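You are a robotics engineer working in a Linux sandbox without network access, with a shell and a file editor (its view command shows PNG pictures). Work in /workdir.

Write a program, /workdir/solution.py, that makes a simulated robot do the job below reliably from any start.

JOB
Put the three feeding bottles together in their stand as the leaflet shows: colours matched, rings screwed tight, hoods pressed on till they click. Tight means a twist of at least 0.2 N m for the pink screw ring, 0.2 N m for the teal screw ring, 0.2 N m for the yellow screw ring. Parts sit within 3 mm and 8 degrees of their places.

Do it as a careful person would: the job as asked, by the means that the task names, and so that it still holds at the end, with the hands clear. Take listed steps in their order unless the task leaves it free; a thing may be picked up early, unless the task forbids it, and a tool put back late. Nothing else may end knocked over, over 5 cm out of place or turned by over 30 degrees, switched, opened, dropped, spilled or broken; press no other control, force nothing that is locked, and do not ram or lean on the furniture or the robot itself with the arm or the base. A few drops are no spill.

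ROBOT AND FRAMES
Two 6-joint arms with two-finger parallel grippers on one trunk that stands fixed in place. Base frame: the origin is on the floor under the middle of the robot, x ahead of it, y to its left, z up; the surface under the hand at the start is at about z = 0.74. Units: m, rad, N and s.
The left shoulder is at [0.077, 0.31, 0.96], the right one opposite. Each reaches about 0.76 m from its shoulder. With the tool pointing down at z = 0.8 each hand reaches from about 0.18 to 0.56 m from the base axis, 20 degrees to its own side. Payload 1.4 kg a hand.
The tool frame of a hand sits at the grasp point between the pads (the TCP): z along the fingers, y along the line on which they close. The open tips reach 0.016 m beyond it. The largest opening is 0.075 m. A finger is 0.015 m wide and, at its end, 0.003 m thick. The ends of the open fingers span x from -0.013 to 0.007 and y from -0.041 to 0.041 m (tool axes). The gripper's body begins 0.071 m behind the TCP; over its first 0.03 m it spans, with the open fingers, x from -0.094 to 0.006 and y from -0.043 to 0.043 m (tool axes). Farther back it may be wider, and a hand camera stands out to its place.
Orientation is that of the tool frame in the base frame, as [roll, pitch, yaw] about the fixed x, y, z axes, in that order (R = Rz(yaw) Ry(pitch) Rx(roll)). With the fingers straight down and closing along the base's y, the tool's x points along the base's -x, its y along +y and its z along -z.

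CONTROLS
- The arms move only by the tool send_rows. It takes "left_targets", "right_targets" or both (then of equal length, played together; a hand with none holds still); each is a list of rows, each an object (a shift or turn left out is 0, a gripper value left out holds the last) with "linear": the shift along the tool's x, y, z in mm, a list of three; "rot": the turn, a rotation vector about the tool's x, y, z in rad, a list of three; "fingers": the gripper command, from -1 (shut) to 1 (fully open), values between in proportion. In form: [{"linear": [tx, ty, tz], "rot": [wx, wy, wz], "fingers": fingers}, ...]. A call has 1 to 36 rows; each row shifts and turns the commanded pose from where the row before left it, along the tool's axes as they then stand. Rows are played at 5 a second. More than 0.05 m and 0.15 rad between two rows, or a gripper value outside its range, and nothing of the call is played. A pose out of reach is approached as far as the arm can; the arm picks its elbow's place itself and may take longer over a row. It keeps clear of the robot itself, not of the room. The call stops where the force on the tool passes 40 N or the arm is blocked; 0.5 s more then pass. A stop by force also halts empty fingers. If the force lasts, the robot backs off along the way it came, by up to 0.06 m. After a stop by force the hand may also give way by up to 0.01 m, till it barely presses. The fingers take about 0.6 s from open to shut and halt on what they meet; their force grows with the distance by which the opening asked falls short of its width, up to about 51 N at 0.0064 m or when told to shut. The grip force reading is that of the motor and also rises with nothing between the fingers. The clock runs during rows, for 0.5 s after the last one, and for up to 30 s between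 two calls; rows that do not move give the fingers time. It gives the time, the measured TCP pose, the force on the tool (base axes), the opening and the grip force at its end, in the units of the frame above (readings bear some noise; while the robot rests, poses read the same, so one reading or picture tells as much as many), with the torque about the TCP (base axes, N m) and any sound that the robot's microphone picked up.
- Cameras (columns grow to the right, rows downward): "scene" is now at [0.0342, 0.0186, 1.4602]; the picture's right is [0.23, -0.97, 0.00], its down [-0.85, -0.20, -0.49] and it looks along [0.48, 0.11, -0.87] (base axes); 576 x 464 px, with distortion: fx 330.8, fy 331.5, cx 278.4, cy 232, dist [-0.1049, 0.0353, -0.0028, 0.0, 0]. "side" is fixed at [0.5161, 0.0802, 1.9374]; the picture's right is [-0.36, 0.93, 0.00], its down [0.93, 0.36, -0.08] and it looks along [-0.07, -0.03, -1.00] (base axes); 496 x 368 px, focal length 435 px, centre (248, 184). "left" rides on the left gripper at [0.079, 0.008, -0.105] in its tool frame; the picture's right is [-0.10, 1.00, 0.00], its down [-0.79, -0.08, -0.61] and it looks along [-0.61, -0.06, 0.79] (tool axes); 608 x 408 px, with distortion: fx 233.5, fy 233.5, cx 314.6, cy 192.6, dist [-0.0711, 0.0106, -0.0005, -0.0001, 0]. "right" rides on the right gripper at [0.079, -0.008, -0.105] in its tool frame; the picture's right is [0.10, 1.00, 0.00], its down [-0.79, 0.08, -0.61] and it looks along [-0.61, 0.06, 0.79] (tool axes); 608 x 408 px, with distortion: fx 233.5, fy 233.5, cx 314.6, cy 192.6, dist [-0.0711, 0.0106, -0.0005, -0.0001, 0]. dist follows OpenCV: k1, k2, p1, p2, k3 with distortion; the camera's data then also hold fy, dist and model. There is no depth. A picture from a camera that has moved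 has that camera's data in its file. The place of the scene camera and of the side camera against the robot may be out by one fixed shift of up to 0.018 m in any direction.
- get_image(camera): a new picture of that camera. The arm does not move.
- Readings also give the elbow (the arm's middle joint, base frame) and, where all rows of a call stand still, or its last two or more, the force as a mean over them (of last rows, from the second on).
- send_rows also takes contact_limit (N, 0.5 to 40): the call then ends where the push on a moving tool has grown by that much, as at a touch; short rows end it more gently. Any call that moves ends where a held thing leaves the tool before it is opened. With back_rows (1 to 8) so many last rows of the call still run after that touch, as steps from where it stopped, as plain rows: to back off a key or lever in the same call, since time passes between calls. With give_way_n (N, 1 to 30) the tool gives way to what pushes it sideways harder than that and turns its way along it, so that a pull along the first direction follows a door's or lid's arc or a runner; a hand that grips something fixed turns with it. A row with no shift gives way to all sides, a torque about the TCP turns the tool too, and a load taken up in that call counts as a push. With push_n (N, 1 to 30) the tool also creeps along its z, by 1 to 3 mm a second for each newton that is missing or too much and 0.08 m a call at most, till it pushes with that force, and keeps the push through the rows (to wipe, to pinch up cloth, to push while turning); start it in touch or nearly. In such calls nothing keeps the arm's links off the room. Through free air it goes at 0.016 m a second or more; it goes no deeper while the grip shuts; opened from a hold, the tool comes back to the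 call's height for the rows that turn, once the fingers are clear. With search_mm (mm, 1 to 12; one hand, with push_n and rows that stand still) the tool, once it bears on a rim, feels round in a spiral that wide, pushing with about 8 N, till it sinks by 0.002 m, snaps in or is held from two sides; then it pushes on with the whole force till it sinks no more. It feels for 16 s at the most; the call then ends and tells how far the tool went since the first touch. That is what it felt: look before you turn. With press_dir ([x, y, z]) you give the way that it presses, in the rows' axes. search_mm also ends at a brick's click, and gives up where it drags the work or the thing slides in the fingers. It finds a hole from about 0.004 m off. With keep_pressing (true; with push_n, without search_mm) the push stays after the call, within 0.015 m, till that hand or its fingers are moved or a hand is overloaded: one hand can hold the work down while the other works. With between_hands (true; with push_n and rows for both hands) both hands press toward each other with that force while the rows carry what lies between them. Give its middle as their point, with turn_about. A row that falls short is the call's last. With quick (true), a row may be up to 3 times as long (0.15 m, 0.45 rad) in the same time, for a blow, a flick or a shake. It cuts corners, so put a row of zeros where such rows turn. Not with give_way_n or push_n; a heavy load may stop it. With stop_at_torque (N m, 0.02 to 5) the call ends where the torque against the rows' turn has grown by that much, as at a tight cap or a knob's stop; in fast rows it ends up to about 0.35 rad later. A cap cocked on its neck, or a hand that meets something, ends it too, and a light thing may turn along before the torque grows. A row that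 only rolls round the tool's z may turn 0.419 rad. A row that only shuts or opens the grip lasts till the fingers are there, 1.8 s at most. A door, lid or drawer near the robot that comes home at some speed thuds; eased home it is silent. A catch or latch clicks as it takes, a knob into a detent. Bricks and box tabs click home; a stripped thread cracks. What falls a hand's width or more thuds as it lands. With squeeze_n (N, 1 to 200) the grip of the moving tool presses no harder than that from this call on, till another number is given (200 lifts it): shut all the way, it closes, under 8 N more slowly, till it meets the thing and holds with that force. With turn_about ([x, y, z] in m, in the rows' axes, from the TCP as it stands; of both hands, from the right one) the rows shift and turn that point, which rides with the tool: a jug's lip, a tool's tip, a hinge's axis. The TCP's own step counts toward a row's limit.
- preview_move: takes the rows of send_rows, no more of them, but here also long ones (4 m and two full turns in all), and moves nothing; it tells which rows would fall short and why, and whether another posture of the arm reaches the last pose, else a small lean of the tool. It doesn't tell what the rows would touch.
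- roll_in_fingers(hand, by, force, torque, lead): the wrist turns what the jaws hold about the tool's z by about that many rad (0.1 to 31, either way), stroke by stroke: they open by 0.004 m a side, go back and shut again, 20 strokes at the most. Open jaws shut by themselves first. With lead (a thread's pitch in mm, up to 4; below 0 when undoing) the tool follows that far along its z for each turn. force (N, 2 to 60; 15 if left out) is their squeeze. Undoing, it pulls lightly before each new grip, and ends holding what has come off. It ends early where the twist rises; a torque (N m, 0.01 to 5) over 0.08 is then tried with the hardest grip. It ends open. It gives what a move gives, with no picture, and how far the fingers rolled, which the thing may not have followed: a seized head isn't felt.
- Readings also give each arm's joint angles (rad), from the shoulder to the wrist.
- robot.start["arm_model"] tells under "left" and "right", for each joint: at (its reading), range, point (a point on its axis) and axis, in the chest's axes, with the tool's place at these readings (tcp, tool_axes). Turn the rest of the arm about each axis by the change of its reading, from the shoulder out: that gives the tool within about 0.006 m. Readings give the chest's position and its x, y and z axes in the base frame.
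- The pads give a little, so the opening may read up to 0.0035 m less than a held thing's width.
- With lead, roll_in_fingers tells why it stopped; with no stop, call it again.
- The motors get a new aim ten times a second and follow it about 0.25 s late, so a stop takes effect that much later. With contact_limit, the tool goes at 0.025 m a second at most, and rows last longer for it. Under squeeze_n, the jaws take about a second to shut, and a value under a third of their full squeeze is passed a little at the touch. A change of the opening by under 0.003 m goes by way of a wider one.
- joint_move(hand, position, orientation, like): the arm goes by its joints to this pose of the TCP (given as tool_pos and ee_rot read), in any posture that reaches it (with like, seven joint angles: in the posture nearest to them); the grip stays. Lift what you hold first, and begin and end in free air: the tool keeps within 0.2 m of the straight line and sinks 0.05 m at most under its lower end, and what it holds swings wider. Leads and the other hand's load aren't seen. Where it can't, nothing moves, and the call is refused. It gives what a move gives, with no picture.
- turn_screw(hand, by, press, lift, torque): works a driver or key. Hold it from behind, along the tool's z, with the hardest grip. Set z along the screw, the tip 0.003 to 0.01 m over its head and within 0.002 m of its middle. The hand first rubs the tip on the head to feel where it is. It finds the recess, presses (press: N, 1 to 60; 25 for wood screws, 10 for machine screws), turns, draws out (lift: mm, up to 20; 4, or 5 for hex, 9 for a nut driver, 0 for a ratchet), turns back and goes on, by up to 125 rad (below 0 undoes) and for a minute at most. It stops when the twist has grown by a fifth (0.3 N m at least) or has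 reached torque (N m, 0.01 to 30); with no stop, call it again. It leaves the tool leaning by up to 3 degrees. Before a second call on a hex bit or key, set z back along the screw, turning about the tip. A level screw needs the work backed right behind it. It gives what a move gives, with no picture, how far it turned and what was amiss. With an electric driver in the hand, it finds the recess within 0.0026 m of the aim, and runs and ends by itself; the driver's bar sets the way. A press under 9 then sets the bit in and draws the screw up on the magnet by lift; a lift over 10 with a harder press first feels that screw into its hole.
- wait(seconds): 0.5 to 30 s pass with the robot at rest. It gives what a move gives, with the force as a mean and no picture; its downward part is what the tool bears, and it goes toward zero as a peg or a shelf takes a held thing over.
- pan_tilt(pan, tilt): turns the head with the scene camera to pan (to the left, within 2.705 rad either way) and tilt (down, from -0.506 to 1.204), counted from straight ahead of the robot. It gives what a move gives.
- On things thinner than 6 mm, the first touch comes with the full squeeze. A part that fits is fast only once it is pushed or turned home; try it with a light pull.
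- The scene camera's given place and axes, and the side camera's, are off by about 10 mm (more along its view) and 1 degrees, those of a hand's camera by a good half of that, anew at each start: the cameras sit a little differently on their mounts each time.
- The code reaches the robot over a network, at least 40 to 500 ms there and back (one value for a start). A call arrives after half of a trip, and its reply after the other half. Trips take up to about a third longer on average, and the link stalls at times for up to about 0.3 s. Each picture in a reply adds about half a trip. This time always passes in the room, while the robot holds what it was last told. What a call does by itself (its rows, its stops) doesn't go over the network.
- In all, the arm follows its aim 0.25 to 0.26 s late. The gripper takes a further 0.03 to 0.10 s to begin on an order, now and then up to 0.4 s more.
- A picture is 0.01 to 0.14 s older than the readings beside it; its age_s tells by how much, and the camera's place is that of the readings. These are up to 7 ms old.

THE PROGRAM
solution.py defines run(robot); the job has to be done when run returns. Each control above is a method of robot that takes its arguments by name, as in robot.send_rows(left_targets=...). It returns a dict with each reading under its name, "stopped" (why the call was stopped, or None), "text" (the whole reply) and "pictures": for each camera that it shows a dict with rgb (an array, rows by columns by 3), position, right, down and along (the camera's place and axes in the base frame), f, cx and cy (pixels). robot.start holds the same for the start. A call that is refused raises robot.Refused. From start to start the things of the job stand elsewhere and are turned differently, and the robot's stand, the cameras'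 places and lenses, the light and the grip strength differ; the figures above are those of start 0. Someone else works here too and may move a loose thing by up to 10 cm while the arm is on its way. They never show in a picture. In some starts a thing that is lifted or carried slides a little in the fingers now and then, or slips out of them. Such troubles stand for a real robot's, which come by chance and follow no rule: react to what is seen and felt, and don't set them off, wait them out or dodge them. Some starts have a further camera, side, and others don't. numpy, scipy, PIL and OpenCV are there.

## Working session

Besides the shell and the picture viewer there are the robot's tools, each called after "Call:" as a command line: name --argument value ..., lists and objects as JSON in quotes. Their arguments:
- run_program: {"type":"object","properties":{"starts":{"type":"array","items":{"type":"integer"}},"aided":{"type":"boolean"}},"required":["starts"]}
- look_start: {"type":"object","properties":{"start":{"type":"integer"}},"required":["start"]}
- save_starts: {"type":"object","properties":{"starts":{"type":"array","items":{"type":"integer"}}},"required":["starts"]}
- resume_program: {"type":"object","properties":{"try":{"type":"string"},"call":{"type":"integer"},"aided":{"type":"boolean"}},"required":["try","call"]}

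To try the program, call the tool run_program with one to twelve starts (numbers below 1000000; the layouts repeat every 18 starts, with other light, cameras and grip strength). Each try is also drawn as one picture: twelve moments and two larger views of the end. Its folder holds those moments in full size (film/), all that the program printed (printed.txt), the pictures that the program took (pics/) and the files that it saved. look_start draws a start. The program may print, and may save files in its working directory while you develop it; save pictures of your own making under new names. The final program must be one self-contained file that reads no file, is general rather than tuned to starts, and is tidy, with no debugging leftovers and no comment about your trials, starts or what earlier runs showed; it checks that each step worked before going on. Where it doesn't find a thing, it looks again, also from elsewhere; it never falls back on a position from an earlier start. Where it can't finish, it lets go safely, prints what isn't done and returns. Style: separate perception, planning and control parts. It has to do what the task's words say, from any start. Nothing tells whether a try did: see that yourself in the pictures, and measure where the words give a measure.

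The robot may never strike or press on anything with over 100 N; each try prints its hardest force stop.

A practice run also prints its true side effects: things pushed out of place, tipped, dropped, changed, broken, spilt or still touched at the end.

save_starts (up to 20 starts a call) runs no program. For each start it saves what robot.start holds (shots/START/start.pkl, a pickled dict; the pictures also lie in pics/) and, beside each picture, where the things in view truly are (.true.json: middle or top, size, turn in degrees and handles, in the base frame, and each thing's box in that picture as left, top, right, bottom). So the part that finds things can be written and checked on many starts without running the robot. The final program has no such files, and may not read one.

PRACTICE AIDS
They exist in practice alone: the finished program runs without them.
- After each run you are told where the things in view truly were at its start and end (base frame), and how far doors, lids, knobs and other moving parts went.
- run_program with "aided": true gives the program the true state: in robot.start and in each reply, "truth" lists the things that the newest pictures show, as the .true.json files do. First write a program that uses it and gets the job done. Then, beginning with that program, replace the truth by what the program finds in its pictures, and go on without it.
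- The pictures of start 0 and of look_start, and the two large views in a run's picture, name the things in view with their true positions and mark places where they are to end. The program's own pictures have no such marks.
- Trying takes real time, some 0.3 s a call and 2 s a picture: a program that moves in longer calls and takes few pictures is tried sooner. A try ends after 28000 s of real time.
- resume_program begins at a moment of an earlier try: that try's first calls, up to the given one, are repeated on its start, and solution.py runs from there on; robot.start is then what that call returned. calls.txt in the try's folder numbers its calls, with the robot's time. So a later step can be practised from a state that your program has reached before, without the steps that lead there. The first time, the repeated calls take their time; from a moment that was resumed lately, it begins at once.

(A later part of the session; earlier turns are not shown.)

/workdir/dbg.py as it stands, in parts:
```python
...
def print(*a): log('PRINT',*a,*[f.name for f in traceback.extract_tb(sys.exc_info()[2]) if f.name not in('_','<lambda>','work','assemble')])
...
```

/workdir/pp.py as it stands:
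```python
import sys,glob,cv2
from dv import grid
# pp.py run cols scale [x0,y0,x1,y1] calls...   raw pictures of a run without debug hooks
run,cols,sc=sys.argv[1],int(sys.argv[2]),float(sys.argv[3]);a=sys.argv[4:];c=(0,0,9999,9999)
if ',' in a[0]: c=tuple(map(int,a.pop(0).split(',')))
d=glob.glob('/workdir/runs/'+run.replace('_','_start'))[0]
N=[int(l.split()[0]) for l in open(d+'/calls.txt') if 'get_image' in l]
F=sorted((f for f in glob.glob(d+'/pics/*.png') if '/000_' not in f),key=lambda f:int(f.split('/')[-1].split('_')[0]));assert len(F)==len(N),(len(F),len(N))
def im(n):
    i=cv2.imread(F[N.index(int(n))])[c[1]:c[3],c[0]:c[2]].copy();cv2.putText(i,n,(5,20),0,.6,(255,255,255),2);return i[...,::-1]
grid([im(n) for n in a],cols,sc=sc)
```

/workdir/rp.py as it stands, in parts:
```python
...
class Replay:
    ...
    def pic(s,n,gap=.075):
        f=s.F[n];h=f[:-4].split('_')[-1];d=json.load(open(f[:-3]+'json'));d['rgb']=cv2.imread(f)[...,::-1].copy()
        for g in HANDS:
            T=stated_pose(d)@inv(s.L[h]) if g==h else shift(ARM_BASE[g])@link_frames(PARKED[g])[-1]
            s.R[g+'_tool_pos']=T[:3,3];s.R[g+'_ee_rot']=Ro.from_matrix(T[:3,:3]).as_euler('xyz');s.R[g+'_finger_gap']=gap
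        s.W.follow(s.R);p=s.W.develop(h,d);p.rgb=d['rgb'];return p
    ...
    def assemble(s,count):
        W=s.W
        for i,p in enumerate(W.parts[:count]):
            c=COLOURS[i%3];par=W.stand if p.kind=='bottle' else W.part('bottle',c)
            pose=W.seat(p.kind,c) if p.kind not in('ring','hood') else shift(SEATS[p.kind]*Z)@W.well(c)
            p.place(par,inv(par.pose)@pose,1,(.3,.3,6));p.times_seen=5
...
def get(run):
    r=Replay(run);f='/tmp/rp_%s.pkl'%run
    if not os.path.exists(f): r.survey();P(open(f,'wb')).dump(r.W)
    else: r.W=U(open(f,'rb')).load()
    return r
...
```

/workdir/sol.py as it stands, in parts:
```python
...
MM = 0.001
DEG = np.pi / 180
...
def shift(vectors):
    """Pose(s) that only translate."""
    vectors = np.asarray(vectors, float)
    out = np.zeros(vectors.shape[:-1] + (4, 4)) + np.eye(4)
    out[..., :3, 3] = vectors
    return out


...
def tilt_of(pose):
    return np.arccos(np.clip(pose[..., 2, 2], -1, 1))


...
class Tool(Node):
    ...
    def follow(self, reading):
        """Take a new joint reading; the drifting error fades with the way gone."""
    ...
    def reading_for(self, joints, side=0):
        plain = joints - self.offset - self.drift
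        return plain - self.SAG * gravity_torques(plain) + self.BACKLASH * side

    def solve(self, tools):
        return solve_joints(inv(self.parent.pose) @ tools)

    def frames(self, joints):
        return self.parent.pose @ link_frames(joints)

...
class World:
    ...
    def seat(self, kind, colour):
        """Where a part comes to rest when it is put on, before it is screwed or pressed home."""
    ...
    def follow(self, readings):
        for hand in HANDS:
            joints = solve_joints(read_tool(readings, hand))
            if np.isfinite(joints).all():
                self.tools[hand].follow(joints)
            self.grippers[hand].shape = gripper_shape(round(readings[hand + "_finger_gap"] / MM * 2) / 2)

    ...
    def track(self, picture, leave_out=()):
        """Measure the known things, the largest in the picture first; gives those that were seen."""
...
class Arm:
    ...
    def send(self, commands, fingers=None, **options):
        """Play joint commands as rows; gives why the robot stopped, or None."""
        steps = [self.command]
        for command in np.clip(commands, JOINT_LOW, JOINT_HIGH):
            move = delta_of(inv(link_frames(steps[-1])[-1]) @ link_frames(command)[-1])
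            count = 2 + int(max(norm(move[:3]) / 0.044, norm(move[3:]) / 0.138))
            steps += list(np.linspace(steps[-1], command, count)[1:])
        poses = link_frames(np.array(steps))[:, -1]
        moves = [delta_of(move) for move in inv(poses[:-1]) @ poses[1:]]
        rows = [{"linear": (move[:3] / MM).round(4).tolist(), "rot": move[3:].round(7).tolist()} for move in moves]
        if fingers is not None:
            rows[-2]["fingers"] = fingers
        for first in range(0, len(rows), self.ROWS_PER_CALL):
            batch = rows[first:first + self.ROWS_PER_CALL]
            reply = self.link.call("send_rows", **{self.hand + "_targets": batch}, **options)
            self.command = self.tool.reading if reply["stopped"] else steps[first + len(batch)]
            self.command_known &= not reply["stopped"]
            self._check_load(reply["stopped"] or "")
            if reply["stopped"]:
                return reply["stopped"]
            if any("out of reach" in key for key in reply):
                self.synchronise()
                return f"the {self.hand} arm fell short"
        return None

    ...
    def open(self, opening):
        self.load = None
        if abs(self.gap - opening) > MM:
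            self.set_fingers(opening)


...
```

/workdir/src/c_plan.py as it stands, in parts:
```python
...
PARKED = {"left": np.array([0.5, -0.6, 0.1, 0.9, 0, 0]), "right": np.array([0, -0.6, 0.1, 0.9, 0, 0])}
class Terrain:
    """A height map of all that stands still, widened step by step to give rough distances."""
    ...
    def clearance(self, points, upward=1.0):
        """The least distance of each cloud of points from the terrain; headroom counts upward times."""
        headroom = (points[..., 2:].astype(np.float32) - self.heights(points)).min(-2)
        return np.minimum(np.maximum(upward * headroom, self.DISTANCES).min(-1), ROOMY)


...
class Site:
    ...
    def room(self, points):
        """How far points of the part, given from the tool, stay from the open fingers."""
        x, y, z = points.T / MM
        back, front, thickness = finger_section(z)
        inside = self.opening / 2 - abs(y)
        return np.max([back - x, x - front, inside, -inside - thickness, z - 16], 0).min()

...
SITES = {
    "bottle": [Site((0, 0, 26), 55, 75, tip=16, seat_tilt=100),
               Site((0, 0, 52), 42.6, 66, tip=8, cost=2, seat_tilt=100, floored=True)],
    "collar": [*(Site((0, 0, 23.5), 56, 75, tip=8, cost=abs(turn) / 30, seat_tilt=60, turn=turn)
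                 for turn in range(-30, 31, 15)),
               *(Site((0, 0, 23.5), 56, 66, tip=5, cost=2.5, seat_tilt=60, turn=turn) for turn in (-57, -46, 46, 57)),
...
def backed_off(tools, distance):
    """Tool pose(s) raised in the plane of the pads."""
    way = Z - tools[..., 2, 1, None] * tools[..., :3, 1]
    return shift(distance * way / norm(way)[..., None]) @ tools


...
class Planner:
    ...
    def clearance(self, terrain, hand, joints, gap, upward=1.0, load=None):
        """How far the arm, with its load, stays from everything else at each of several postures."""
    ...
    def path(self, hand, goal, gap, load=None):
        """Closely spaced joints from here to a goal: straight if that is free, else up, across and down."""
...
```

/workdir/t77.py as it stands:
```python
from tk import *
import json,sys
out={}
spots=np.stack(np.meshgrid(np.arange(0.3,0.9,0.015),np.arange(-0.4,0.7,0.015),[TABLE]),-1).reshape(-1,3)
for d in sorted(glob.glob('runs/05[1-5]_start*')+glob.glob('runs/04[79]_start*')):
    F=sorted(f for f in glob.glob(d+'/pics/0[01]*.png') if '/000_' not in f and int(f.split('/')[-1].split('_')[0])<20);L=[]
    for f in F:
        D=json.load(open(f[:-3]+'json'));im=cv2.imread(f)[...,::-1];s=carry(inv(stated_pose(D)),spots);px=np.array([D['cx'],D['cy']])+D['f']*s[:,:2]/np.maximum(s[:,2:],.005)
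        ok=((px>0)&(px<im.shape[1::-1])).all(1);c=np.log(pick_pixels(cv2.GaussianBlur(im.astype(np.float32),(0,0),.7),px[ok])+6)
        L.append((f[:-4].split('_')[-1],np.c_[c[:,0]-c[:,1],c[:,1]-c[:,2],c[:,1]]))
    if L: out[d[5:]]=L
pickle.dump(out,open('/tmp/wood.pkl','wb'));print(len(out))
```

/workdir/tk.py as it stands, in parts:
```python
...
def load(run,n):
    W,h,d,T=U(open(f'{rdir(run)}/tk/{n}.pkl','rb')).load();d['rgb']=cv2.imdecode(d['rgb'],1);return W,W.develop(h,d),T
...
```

View /workdir/v/a.png

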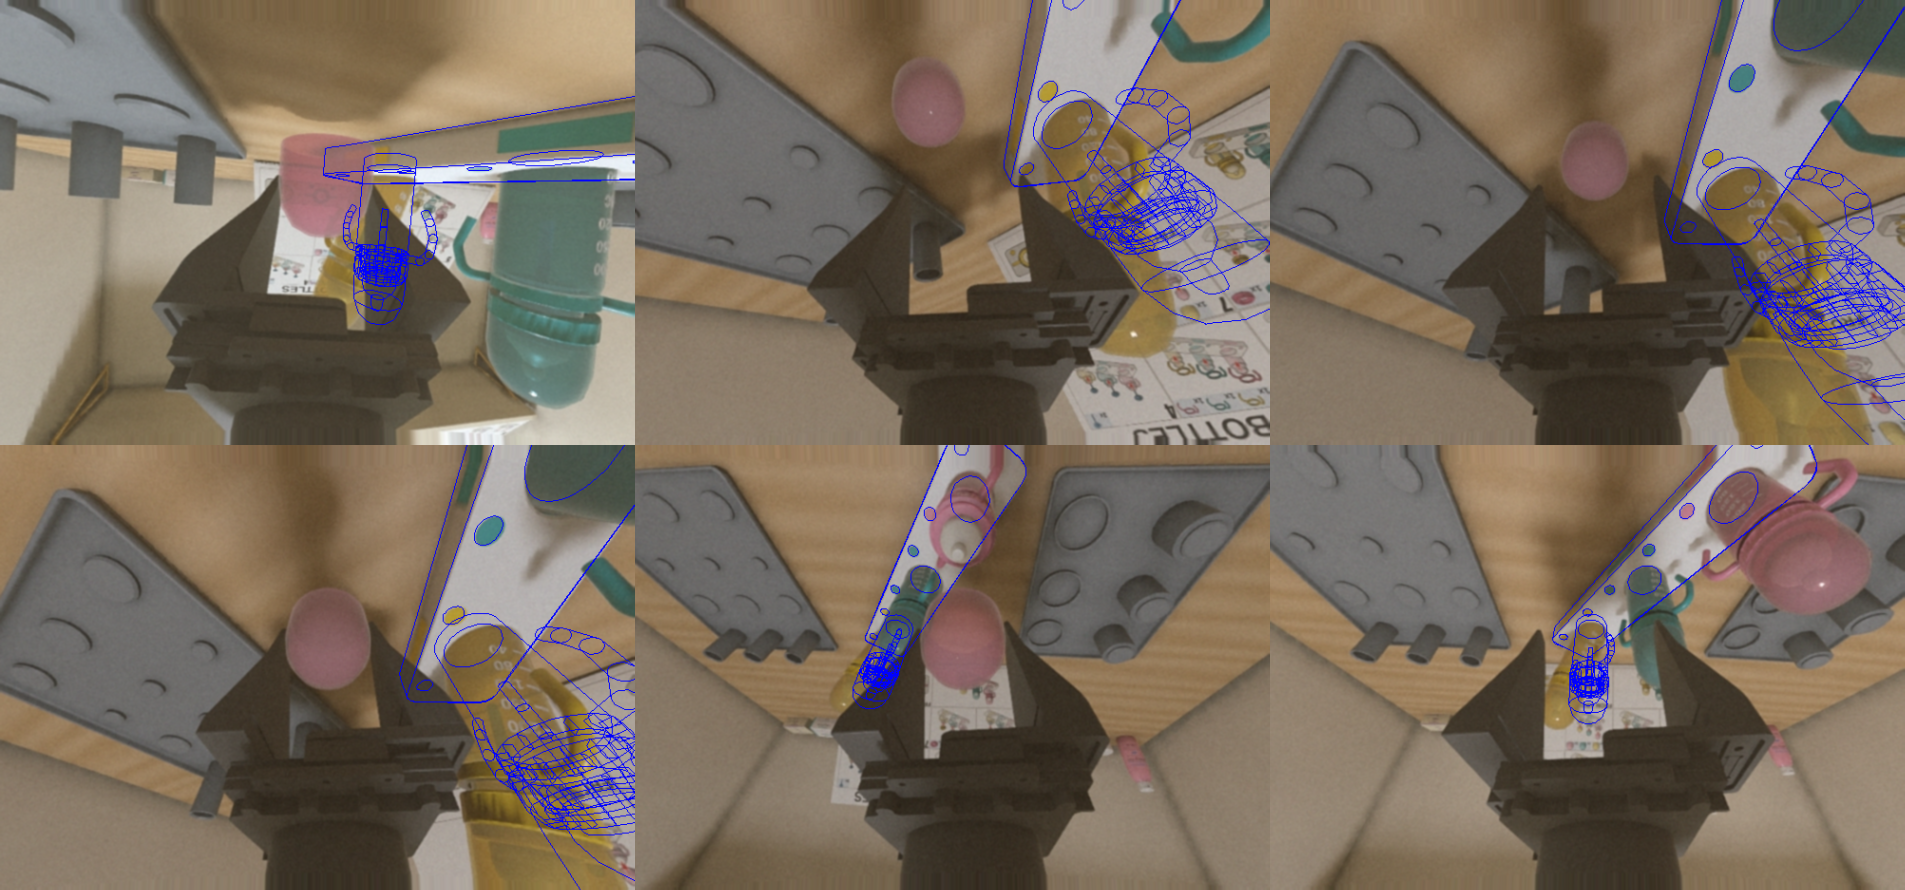

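```bash
cd /workdir; N=$(grep get_image runs/055_start162/calls.txt | awk '$1<=814{print $1}' | tail -24 | tr '\n' ' '); echo $N; python3 pp.py 055_162 6 0.53 $N; awk '$1>=725 && $1<=816' runs/055_start162/calls.txt | cut -c1-100 | sed 's/send_rows/r/; s/get_image/IMG/; s/ s / /' | tr '\n' ';'
cat > t78.py <<'E'
import pickle,numpy as np
np.set_printoptions(precision=0,suppress=True,linewidth=220)
O=pickle.load(open('/tmp/wood.pkl','rb'))
for r,L in O.items():
    s=''
    for cam in('scene','left','right'):
        w=np.array((.165,.28,5.1));first=True;H=[];n0=[]
        for c,f in L:
            if c!=cam: continue
            k=(abs(f[:,0]-.19)<.13)&(f[:,2]>4.5)&(abs(f[:,0]+f[:,1]-.52)<.22)
            if not first: k&=abs(f[:,1]-w[1])<.07
            if k.sum()>150: w=np.median(f[k],0);H.append(w)
            first=False;n0.append(len(f))
        H=np.array(H or [[0,0,0]])*100;s+=' | %s n%d %d a%d-%d b%d-%d l%d-%d'%(cam[0],n0[0],len(H),*np.c_[H.min(0),H.max(0)].ravel())
    print(r[-3:],s)
E
python3 t78.py | tail -56
```

```text
698 706 708 716 717 719 730 732 735 741 743 745 754 758 773 775 784 786 794 796 798 807 809 814
725 1484.3 r;726 1485.9 r;727 1487.7 r;728 1489.1 r;729 1490.6 r;730 1490.7 IMG;731 1498.3 r;732 1498.4 IMG;733 1500.5 r;734 1502.2 r;735 1502.3 IMG;736 1504.9 r;737 1506.4 r;738 1508.1 r;739 1510.1 r;740 1512.3 r;741 1512.5 IMG;742 1516.9 r;743 1517.0 IMG;744 1520.1 r;745 1520.2 IMG;746 1523.4 r;747 1525.0 r;748 1526.5 r;749 1527.9 r;750 1529.3 r;751 1531.2 r;752 1537.8 r;753 1542.3 r;754 1542.4 IMG;755 1544.5 r;756 1546.1 r;757 1547.0 joint_move;758 1547.1 IMG;759 1550.0 r;760 1551.6 r;761 1553.2 r;762 1555.3 r;763 1556.7 r;764 1558.1 r;765 1559.8 r;766 1561.2 r;767 1562.6 r;768 1564.8 r;769 1566.3 r;770 1567.5 r;771 1569.5 r;772 1571.8 r;773 1571.9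 IMG;774 1578.2 r;775 1578.3 IMG;776 1580.9 r;777 1582.3 r;778 1583.9 r;779 1585.3 r;780 1587.0 r;781 1588.6 r;782 1594.5 r;783 1599.2 r;784 1599.3 IMG;785 1601.7 r;786 1601.8 IMG;787 1604.4 r;788 1606.0 r;789 1607.5 r;790 1608.9 r;791 1610.7 r;792 1612.8 r;793 1615.0 r;794 1615.1 IMG;795 1619.3 r;796 1619.4 IMG;797 1622.0 r;798 1622.1 IMG;799 1625.1 r;800 1626.8 r;801 1628.2 r;802 1629.6 r;803 1631.0 r;804 1632.9 r;805 1637.3 r;806 1642.4 r;807 1642.5 IMG;808 1645.9 r;809 1646.0 IMG;810 1648.0 r;811 1649.5 r;812 1652.1 r;813 1654.4 r;814 1654.5 IMG;815 1660.5 r;816 1660.6 IMG;103  | s n3034 1 a17-17 b25-25 l510-510 | l n0 1 a0-0 b0-0 l0-0 | r n0 1 a0-0 b0-0 l0-0
104  | s n3034 1 a15-15 b22-22 l512-512 | l n0 1 a0-0 b0-0 l0-0 | r n0 1 a0-0 b0-0 l0-0
105  | s n3034 1 a15-15 b27-27 l509-509 | l n0 1 a0-0 b0-0 l0-0 | r n0 1 a0-0 b0-0 l0-0
106  | s n3034 1 a18-18 b26-26 l513-513 | l n0 1 a0-0 b0-0 l0-0 | r n0 1 a0-0 b0-0 l0-0
107  | s n3034 1 a22-22 b27-27 l509-509 | l n0 1 a0-0 b0-0 l0-0 | r n0 1 a0-0 b0-0 l0-0
t90  | s n3034 1 a16-16 b26-26 l513-513 | l n0 1 a0-0 b0-0 l0-0 | r n0 1 a0-0 b0-0 l0-0
t91  | s n3034 1 a18-18 b23-23 l510-510 | l n0 1 a0-0 b0-0 l0-0 | r n0 1 a0-0 b0-0 l0-0
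t92  | s n3034 1 a16-16 b24-24 l506-506 | l n0 1 a0-0 b0-0 l0-0 | r n0 1 a0-0 b0-0 l0-0
t94  | s n3034 1 a16-16 b24-24 l506-506 | l n0 1 a0-0 b0-0 l0-0 | r n0 1 a0-0 b0-0 l0-0
t97  | s n3034 1 a15-15 b21-21 l502-502 | l n0 1 a0-0 b0-0 l0-0 | r n0 1 a0-0 b0-0 l0-0
t98  | s n3034 1 a12-12 b23-23 l492-492 | l n0 1 a0-0 b0-0 l0-0 | r n0 1 a0-0 b0-0 l0-0
t99  | s n3034 1 a15-15 b27-27 l509-509 | l n0 1 a0-0 b0-0 l0-0 | r n0 1 a0-0 b0-0 l0-0
114  | s n3034 1 a10-10 b24-24 l507-507 | l n0 1 a0-0 b0-0 l0-0 | r n0 1 a0-0 b0-0 l0-0
115  | s n3034 1 a16-16 b24-24 l514-514 | l n0 1 a0-0 b0-0 l0-0 | r n0 1 a0-0 b0-0 l0-0
116  | s n3034 1 a14-14 b24-24 l521-521 | l n0 1 a0-0 b0-0 l0-0 | r n0 1 a0-0 b0-0 l0-0
117  | s n3034 1 a13-13 b22-22 l504-504 | l n0 1 a0-0 b0-0 l0-0 | r n0 1 a0-0 b0-0 l0-0
118  | s n3034 1 a14-14 b24-24 l504-504 | l n0 1 a0-0 b0-0 l0-0 | r n0 1 a0-0 b0-0 l0-0
119  | s n3034 1 a16-16 b27-27 l516-516 | l n0 1 a0-0 b0-0 l0-0 | r n0 1 a0-0 b0-0 l0-0
120  | s n3034 1 a23-23 b28-28 l508-508 | l n0 1 a0-0 b0-0 l0-0 | r n0 1 a0-0 b0-0 l0-0
121  | s n3034 1 a16-16 b25-25 l510-510 | l n0 1 a0-0 b0-0 l0-0 | r n0 1 a0-0 b0-0 l0-0
122  | s n3034 1 a13-13 b21-21 l509-509 | l n0 1 a0-0 b0-0 l0-0 | r n0 1 a0-0 b0-0 l0-0
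123  | s n3034 1 a18-18 b25-25 l507-507 | l n0 1 a0-0 b0-0 l0-0 | r n0 1 a0-0 b0-0 l0-0
124  | s n3034 1 a14-14 b22-22 l513-513 | l n0 1 a0-0 b0-0 l0-0 | r n0 1 a0-0 b0-0 l0-0
125  | s n3034 1 a15-15 b26-26 l511-511 | l n0 1 a0-0 b0-0 l0-0 | r n0 1 a0-0 b0-0 l0-0
126  | s n3034 1 a16-16 b26-26 l497-497 | l n0 1 a0-0 b0-0 l0-0 | r n0 1 a0-0 b0-0 l0-0
127  | s n3034 1 a14-14 b25-25 l509-509 | l n0 1 a0-0 b0-0 l0-0 | r n0 1 a0-0 b0-0 l0-0
128  | s n3034 1 a14-14 b24-24 l517-517 | l n0 1 a0-0 b0-0 l0-0 | r n0 1 a0-0 b0-0 l0-0
129  | s n3034 1 a17-17 b26-26 l504-504 | l n0 1 a0-0 b0-0 l0-0 | r n0 1 a0-0 b0-0 l0-0
130  | s n3034 1 a14-14 b26-26 l516-516 | l n0 1 a0-0 b0-0 l0-0 | r n0 1 a0-0 b0-0 l0-0
131  | s n3034 1 a13-13 b25-25 l508-508 | l n0 1 a0-0 b0-0 l0-0 | r n0 1 a0-0 b0-0 l0-0
132  | s n3034 1 a22-22 b28-28 l515-515 | l n0 1 a0-0 b0-0 l0-0 | r n0 1 a0-0 b0-0 l0-0
133  | s n3034 1 a19-19 b29-29 l502-502 | l n0 1 a0-0 b0-0 l0-0 | r n0 1 a0-0 b0-0 l0-0
134  | s n3034 1 a20-20 b28-28 l506-506 | l n0 1 a0-0 b0-0 l0-0 | r n0 1 a0-0 b0-0 l0-0
135  | s n3034 1 a19-19 b26-26 l510-510 | l n0 1 a0-0 b0-0 l0-0 | r n0 1 a0-0 b0-0 l0-0
136  | s n3034 1 a14-14 b21-21 l519-519 | l n0 1 a0-0 b0-0 l0-0 | r n0 1 a0-0 b0-0 l0-0
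137  | s n3034 1 a15-15 b24-24 l510-510 | l n0 1 a0-0 b0-0 l0-0 | r n0 1 a0-0 b0-0 l0-0
138  | s n3034 1 a15-15 b23-23 l505-505 | l n0 1 a0-0 b0-0 l0-0 | r n0 1 a0-0 b0-0 l0-0
139  | s n3034 1 a15-15 b26-26 l513-513 | l n0 1 a0-0 b0-0 l0-0 | r n0 1 a0-0 b0-0 l0-0
140  | s n3034 1 a13-13 b22-22 l530-530 | l n0 1 a0-0 b0-0 l0-0 | r n0 1 a0-0 b0-0 l0-0
141  | s n3034 1 a17-17 b24-24 l504-504 | l n0 1 a0-0 b0-0 l0-0 | r n0 1 a0-0 b0-0 l0-0
142  | s n3034 1 a16-16 b22-22 l516-516 | l n0 1 a0-0 b0-0 l0-0 | r n0 1 a0-0 b0-0 l0-0
143  | s n3034 1 a14-14 b24-24 l504-504 | l n0 1 a0-0 b0-0 l0-0 | r n0 1 a0-0 b0-0 l0-0
136  | s n3034 1 a14-14 b21-21 l519-519 | l n0 1 a0-0 b0-0 l0-0 | r n0 1 a0-0 b0-0 l0-0
137  | s n3034 1 a15-15 b24-24 l510-510 | l n0 1 a0-0 b0-0 l0-0 | r n0 1 a0-0 b0-0 l0-0
138  | s n3034 1 a15-15 b23-23 l505-505 | l n0 1 a0-0 b0-0 l0-0 | r n0 1 a0-0 b0-0 l0-0
141  | s n3034 1 a17-17 b24-24 l504-504 | l n0 1 a0-0 b0-0 l0-0 | r n0 1 a0-0 b0-0 l0-0
154  | s n3034 1 a16-16 b28-28 l506-506 | l n0 1 a0-0 b0-0 l0-0 | r n0 1 a0-0 b0-0 l0-0
155  | s n3034 1 a0-0 b0-0 l0-0 | l n0 1 a0-0 b0-0 l0-0 | r n0 1 a0-0 b0-0 l0-0
156  | s n3034 1 a14-14 b22-22 l512-512 | l n0 1 a0-0 b0-0 l0-0 | r n0 1 a0-0 b0-0 l0-0
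157  | s n3034 1 a17-17 b24-24 l499-499 | l n0 1 a0-0 b0-0 l0-0 | r n0 1 a0-0 b0-0 l0-0
158  | s n3034 1 a12-12 b25-25 l508-508 | l n0 1 a0-0 b0-0 l0-0 | r n0 1 a0-0 b0-0 l0-0
159  | s n3034 1 a15-15 b23-23 l499-499 | l n0 1 a0-0 b0-0 l0-0 | r n0 1 a0-0 b0-0 l0-0
160  | s n3034 1 a13-13 b23-23 l521-521 | l n0 1 a0-0 b0-0 l0-0 | r n0 1 a0-0 b0-0 l0-0
161  | s n3034 1 a17-17 b25-25 l510-510 | l n0 1 a0-0 b0-0 l0-0 | r n0 1 a0-0 b0-0 l0-0
162  | s n3034 1 a13-13 b26-26 l503-503 | l n0 1 a0-0 b0-0 l0-0 | r n0 1 a0-0 b0-0 l0-0
163  | s n3034 1 a17-17 b26-26 l499-499 | l n0 1 a0-0 b0-0 l0-0 | r n0 1 a0-0 b0-0 l0-0
```

View /workdir/v/a.png

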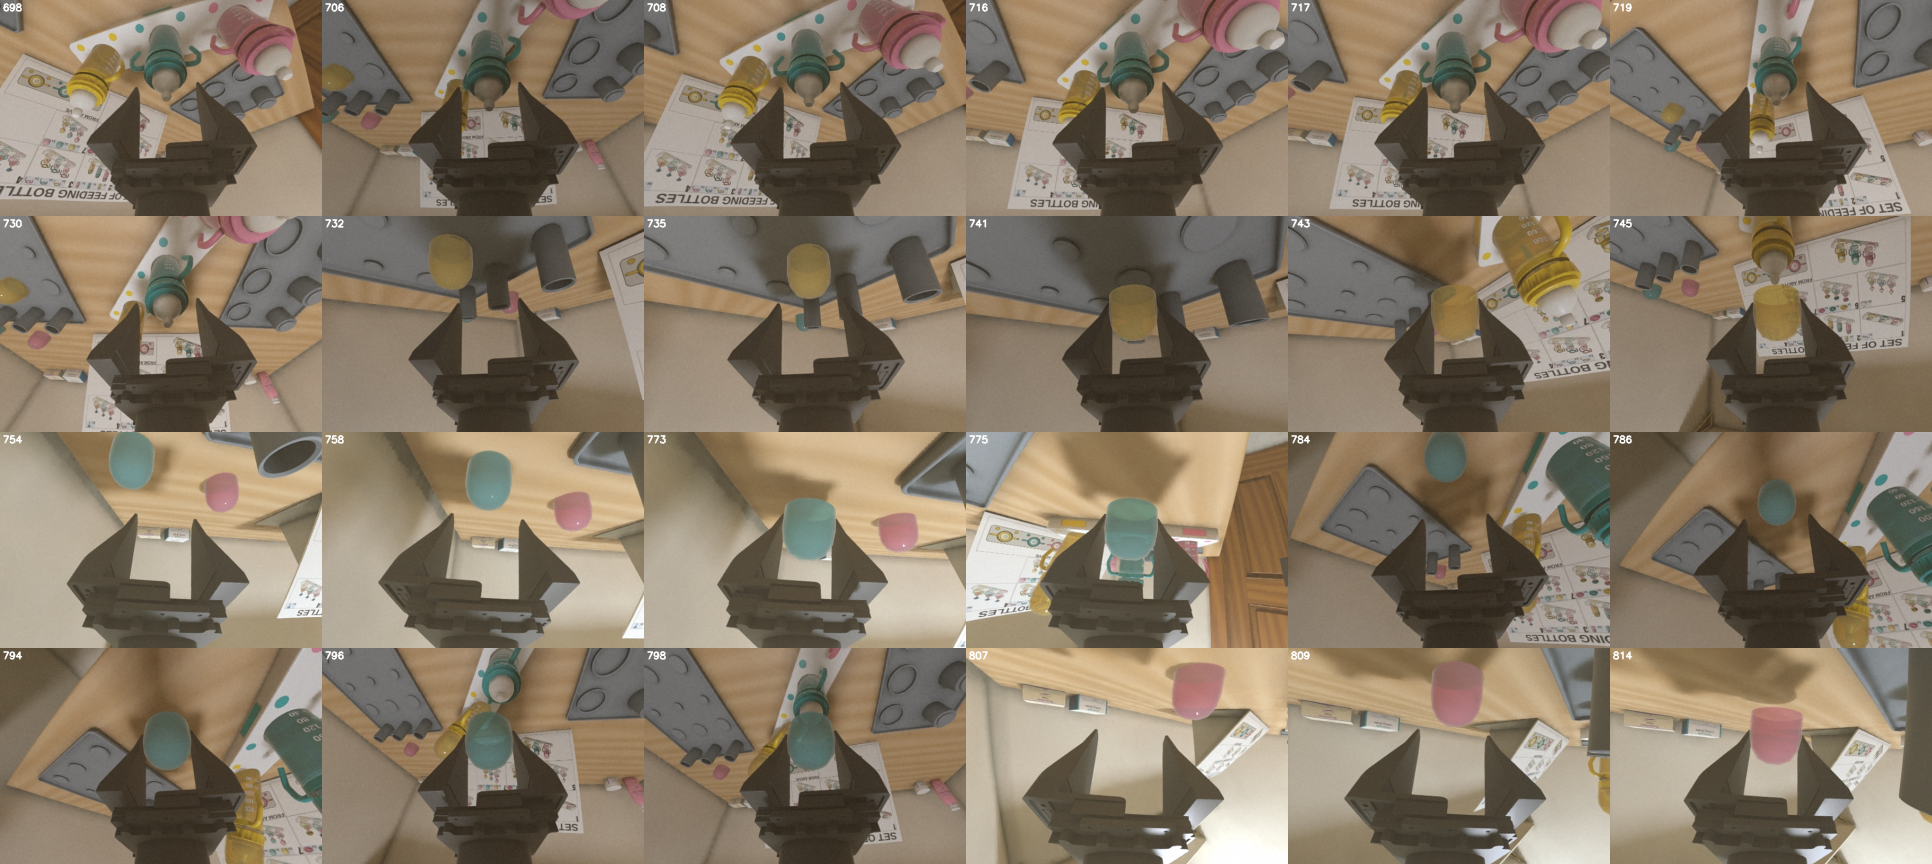

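```bash
cd /workdir; grep -n "def backed_off" -A8 src/*.py | cut -d- -f3-; grep -n '"hood": \[Site' -B3 -A3 src/c_plan.py; cat > t79.py <<'E'
from rp import *
r=get('055_162');W=r.W;r.assemble(15)
for h in W.parts[15:]: h.known=False
for n in (743,745): p=r.pic(n,.054);W.track(p)
T=W.tools['left'];hov=T.pose;print(T.joints/DEG,hov[:3,3]*1000,180-tilt_of(hov)/DEG,hov[:3,:3]*100,W.seat('hood','yellow')[:3,3]*1000)
r.assemble(18)
for h in W.parts[15:17]: h.known=False;h.parent=None
T.follow(T.reading_for(T.solve(backed_off(shift(-.053*Z)@hov,.03))));PL=Planner(W);gap=SITES['hood'][0].opening*MM
for i in range(3):
    q=PL.path('left',PARKED['left'],gap);room=PL.clearance(Terrain(W),'left',q,gap);print(len(q),room[:24]*1000);print((T.frames(q)[:40:4,-1,:3,3]*1000).round().tolist())
p=r.pic(773,.054);W.track(p);R=W.tools['right'];a=R.joints;print(R.position*1000,a/DEG);p=r.pic(775,.054);W.track(p);b=R.joints;print(R.position*1000,b/DEG)
E
python3 t79.py & sed -i "s/'\/pics\/0\[01\]\*.png'/'\/pics\/0[0-4]*.png'/; s/<20)/<45)/" t77.py; python3 t77.py; wait; python3 t78.py | sed 's/ n[0-9]* / /g; s/| s [^|]*//' | tail -44
```

```text
src/c_plan.py:221:def backed_off(tools, distance):
    """Tool pose(s) raised in the plane of the pads."""
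    way = Z - tools[..., 2, 1, None] * tools[..., :3, 1]
    return shift(distance * way / norm(way)[..., None]) @ tools


def posture_cost(joints):
    """Grows as joint readings near their ends, a straight elbow or a locked wrist; infinite past them."""
    spare = np.minimum(joints - JOINT_LOW, JOINT_HIGH - joints).min(-1)
165-             Site((0, 0, 12.5), 12.4, 36, tip=6, cost=3, floored=True)],
166-    "ring": [Site((0, 0, -0.5), 56.6, 75, tip=6, seat_tilt=48, floored=True),
167-             Site((0, 0, -0.5), 56.6, 66, tip=6, cost=2, seat_tilt=48, floored=True)],
168:    "hood": [Site((0, 0, -8), 54, 75, tip=10, seat_tilt=42, floored=True),
169-             Site((0, 0, 6), 52.6, 75, tip=10, cost=2, floored=True, firmness=0.35)],
170-}
171-SQUEEZE = {"bottle": 40, "collar": 40, "straw": 15, "teat": 12, "ring": 30, "hood": 30}
[-14.8  32.4 -14.5  35.9   0.7  -1.6] [570.4 167.2 945.9] 36.85162274303681 [[-78.   22.6  58.3]
 [ 17.7  97.4 -14. ]
 [-60.   -0.6 -80. ]] [573.4 166.2 901. ]
48 [11.  11.  11.  14.8 21.1 26.  26.  26.  26.  26.  26.  26.  26.  26.  26.  26.  26.  26.  26.  26.  26.  26.  26.  26. ]
[[570.0, 167.0, 923.0], [568.0, 170.0, 959.0], [560.0, 182.0, 985.0], [551.0, 195.0, 1012.0], [541.0, 209.0, 1042.0], [526.0, 252.0, 1074.0], [503.0, 293.0, 1103.0], [475.0, 330.0, 1130.0], [442.0, 361.0, 1153.0], [406.0, 387.0, 1174.0]]
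57 [11.  11.  14.3 21.2 26.  26.  26.  26.  26.  26.  26.  26.  26.  26.  26.  26.  26.  26.  26.  26.  26.  26.  26.  26. ]
[[570.0, 167.0, 923.0], [574.0, 164.0, 966.0], [580.0, 158.0, 990.0], [577.0, 179.0, 1018.0], [566.0, 217.0, 1048.0], [551.0, 252.0, 1076.0], [531.0, 285.0, 1102.0], [508.0, 315.0, 1125.0], [481.0, 342.0, 1145.0], [453.0, 365.0, 1163.0]]
56 [11.  11.  15.3 23.2 26.  26.  26.  26.  26.  26.  26.  26.  26.  26.  26.  26.  26.  26.  26.  26.  26.  26.  26.  26. ]
[[570.0, 167.0, 923.0], [565.0, 172.0, 970.0], [553.0, 181.0, 1004.0], [539.0, 192.0, 1042.0], [539.0, 192.0, 1063.0], [533.0, 210.0, 1084.0], [517.0, 249.0, 1109.0], [497.0, 285.0, 1131.0], [473.0, 318.0, 1150.0], [445.0, 347.0, 1167.0]]
[ 671.1 -335.7  786.6] [ -4.1  66.2 -35.9  25.    2.3  -3.3]
[380.9 100.5 792.3] [51.4 42.   8.3  3.5  1.5 -0.2]
56
114  | l 1 a14-14 b24-24 l501-501 | r 6 a16-16 b26-27 l494-507
115  | l 1 a22-22 b27-27 l494-494 | r 6 a15-16 b24-25 l493-511
116  | l 1 a14-14 b23-23 l498-498 | r 6 a17-18 b25-26 l490-506
117  | l 1 a15-15 b23-23 l504-504 | r 6 a14-14 b25-26 l488-496
118  | l 1 a18-18 b28-28 l488-488 | r 6 a18-19 b26-28 l480-493
119  | l 1 a21-21 b30-30 l467-467 | r 6 a14-15 b23-24 l487-501
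120  | l 1 a15-15 b25-25 l498-498 | r 6 a15-16 b24-26 l489-499
121  | l 1 a17-17 b26-26 l509-509 | r 6 a19-19 b25-26 l488-500
122  | l 1 a18-18 b23-23 l508-508 | r 6 a15-16 b22-25 l491-508
123  | l 1 a20-20 b27-27 l483-483 | r 6 a16-17 b23-24 l485-494
124  | l 1 a15-15 b23-23 l496-496 | r 6 a17-17 b22-24 l498-509
125  | l 1 a16-16 b26-26 l483-483 | r 5 a22-23 b29-31 l491-499
126  | l 2 a12-12 b24-24 l496-498 | r 6 a23-24 b27-29 l480-494
127  | l 2 a18-18 b26-27 l504-507 | r 6 a15-16 b24-25 l488-505
128  | l 1 a15-15 b27-27 l507-507 | r 6 a14-15 b24-25 l495-505
129  | l 2 a17-17 b24-24 l491-491 | r 6 a18-18 b26-28 l495-501
130  | l 1 a15-15 b25-25 l516-516 | r 6 a16-17 b26-28 l500-507
131  | l 1 a0-0 b0-0 l0-0 | r 6 a16-17 b27-28 l491-501
132  | l 1 a17-17 b23-23 l495-495 | r 6 a17-18 b25-28 l487-497
133  | l 2 a16-16 b28-28 l494-494 | r 6 a17-18 b28-29 l485-494
134  | l 1 a19-19 b26-26 l505-505 | r 6 a16-17 b27-28 l504-510
135  | l 1 a21-21 b26-26 l492-492 | r 6 a20-21 b25-26 l479-492
136  | l 1 a16-16 b24-24 l510-510 | r 6 a14-15 b22-24 l507-513
137  | l 1 a19-19 b28-28 l487-487 | r 6 a16-17 b25-27 l494-507
138  | l 1 a17-17 b24-24 l492-492 | r 6 a18-18 b23-24 l496-502
139  | l 1 a0-0 b0-0 l0-0 | r 6 a19-20 b26-27 l481-488
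140  | l 1 a16-16 b23-23 l504-504 | r 6 a18-18 b24-25 l495-502
141  | l 1 a26-26 b31-31 l485-485 | r 6 a19-19 b28-29 l495-509
142  | l 1 a18-18 b23-23 l517-517 | r 6 a15-16 b20-22 l499-513
143  | l 1 a13-13 b24-24 l505-505 | r 6 a17-18 b25-26 l502-519
136  | l 1 a16-16 b24-24 l510-510 | r 6 a14-15 b22-23 l507-513
137  | l 1 a19-19 b28-28 l488-488 | r 6 a16-17 b25-27 l496-507
138  | l 1 a17-17 b24-24 l492-492 | r 6 a18-18 b23-24 l496-502
141  | l 1 a26-26 b31-31 l484-484 | r 6 a19-19 b28-29 l495-509
154  | l 1 a0-0 b0-0 l0-0 | r 6 a16-18 b26-28 l483-488
155  | l 1 a0-0 b0-0 l0-0 | r 1 a0-0 b0-0 l0-0
156  | l 1 a18-18 b26-26 l483-483 | r 6 a20-21 b25-26 l494-507
157  | l 1 a15-15 b22-22 l516-516 | r 6 a21-22 b26-27 l489-509
158  | l 1 a21-21 b30-30 l490-490 | r 6 a19-20 b28-30 l479-491
159  | l 1 a19-19 b25-25 l495-495 | r 6 a19-21 b26-29 l481-491
160  | l 1 a13-13 b23-23 l516-516 | r 6 a13-14 b22-24 l492-502
161  | l 1 a20-20 b28-28 l486-486 | r 6 a17-18 b24-26 l495-507
162  | l 2 a18-18 b28-28 l487-493 | r 6 a13-14 b24-26 l514-525
163  | l 2 a14-14 b25-25 l491-496 | r 6 a16-17 b24-26 l487-500
```

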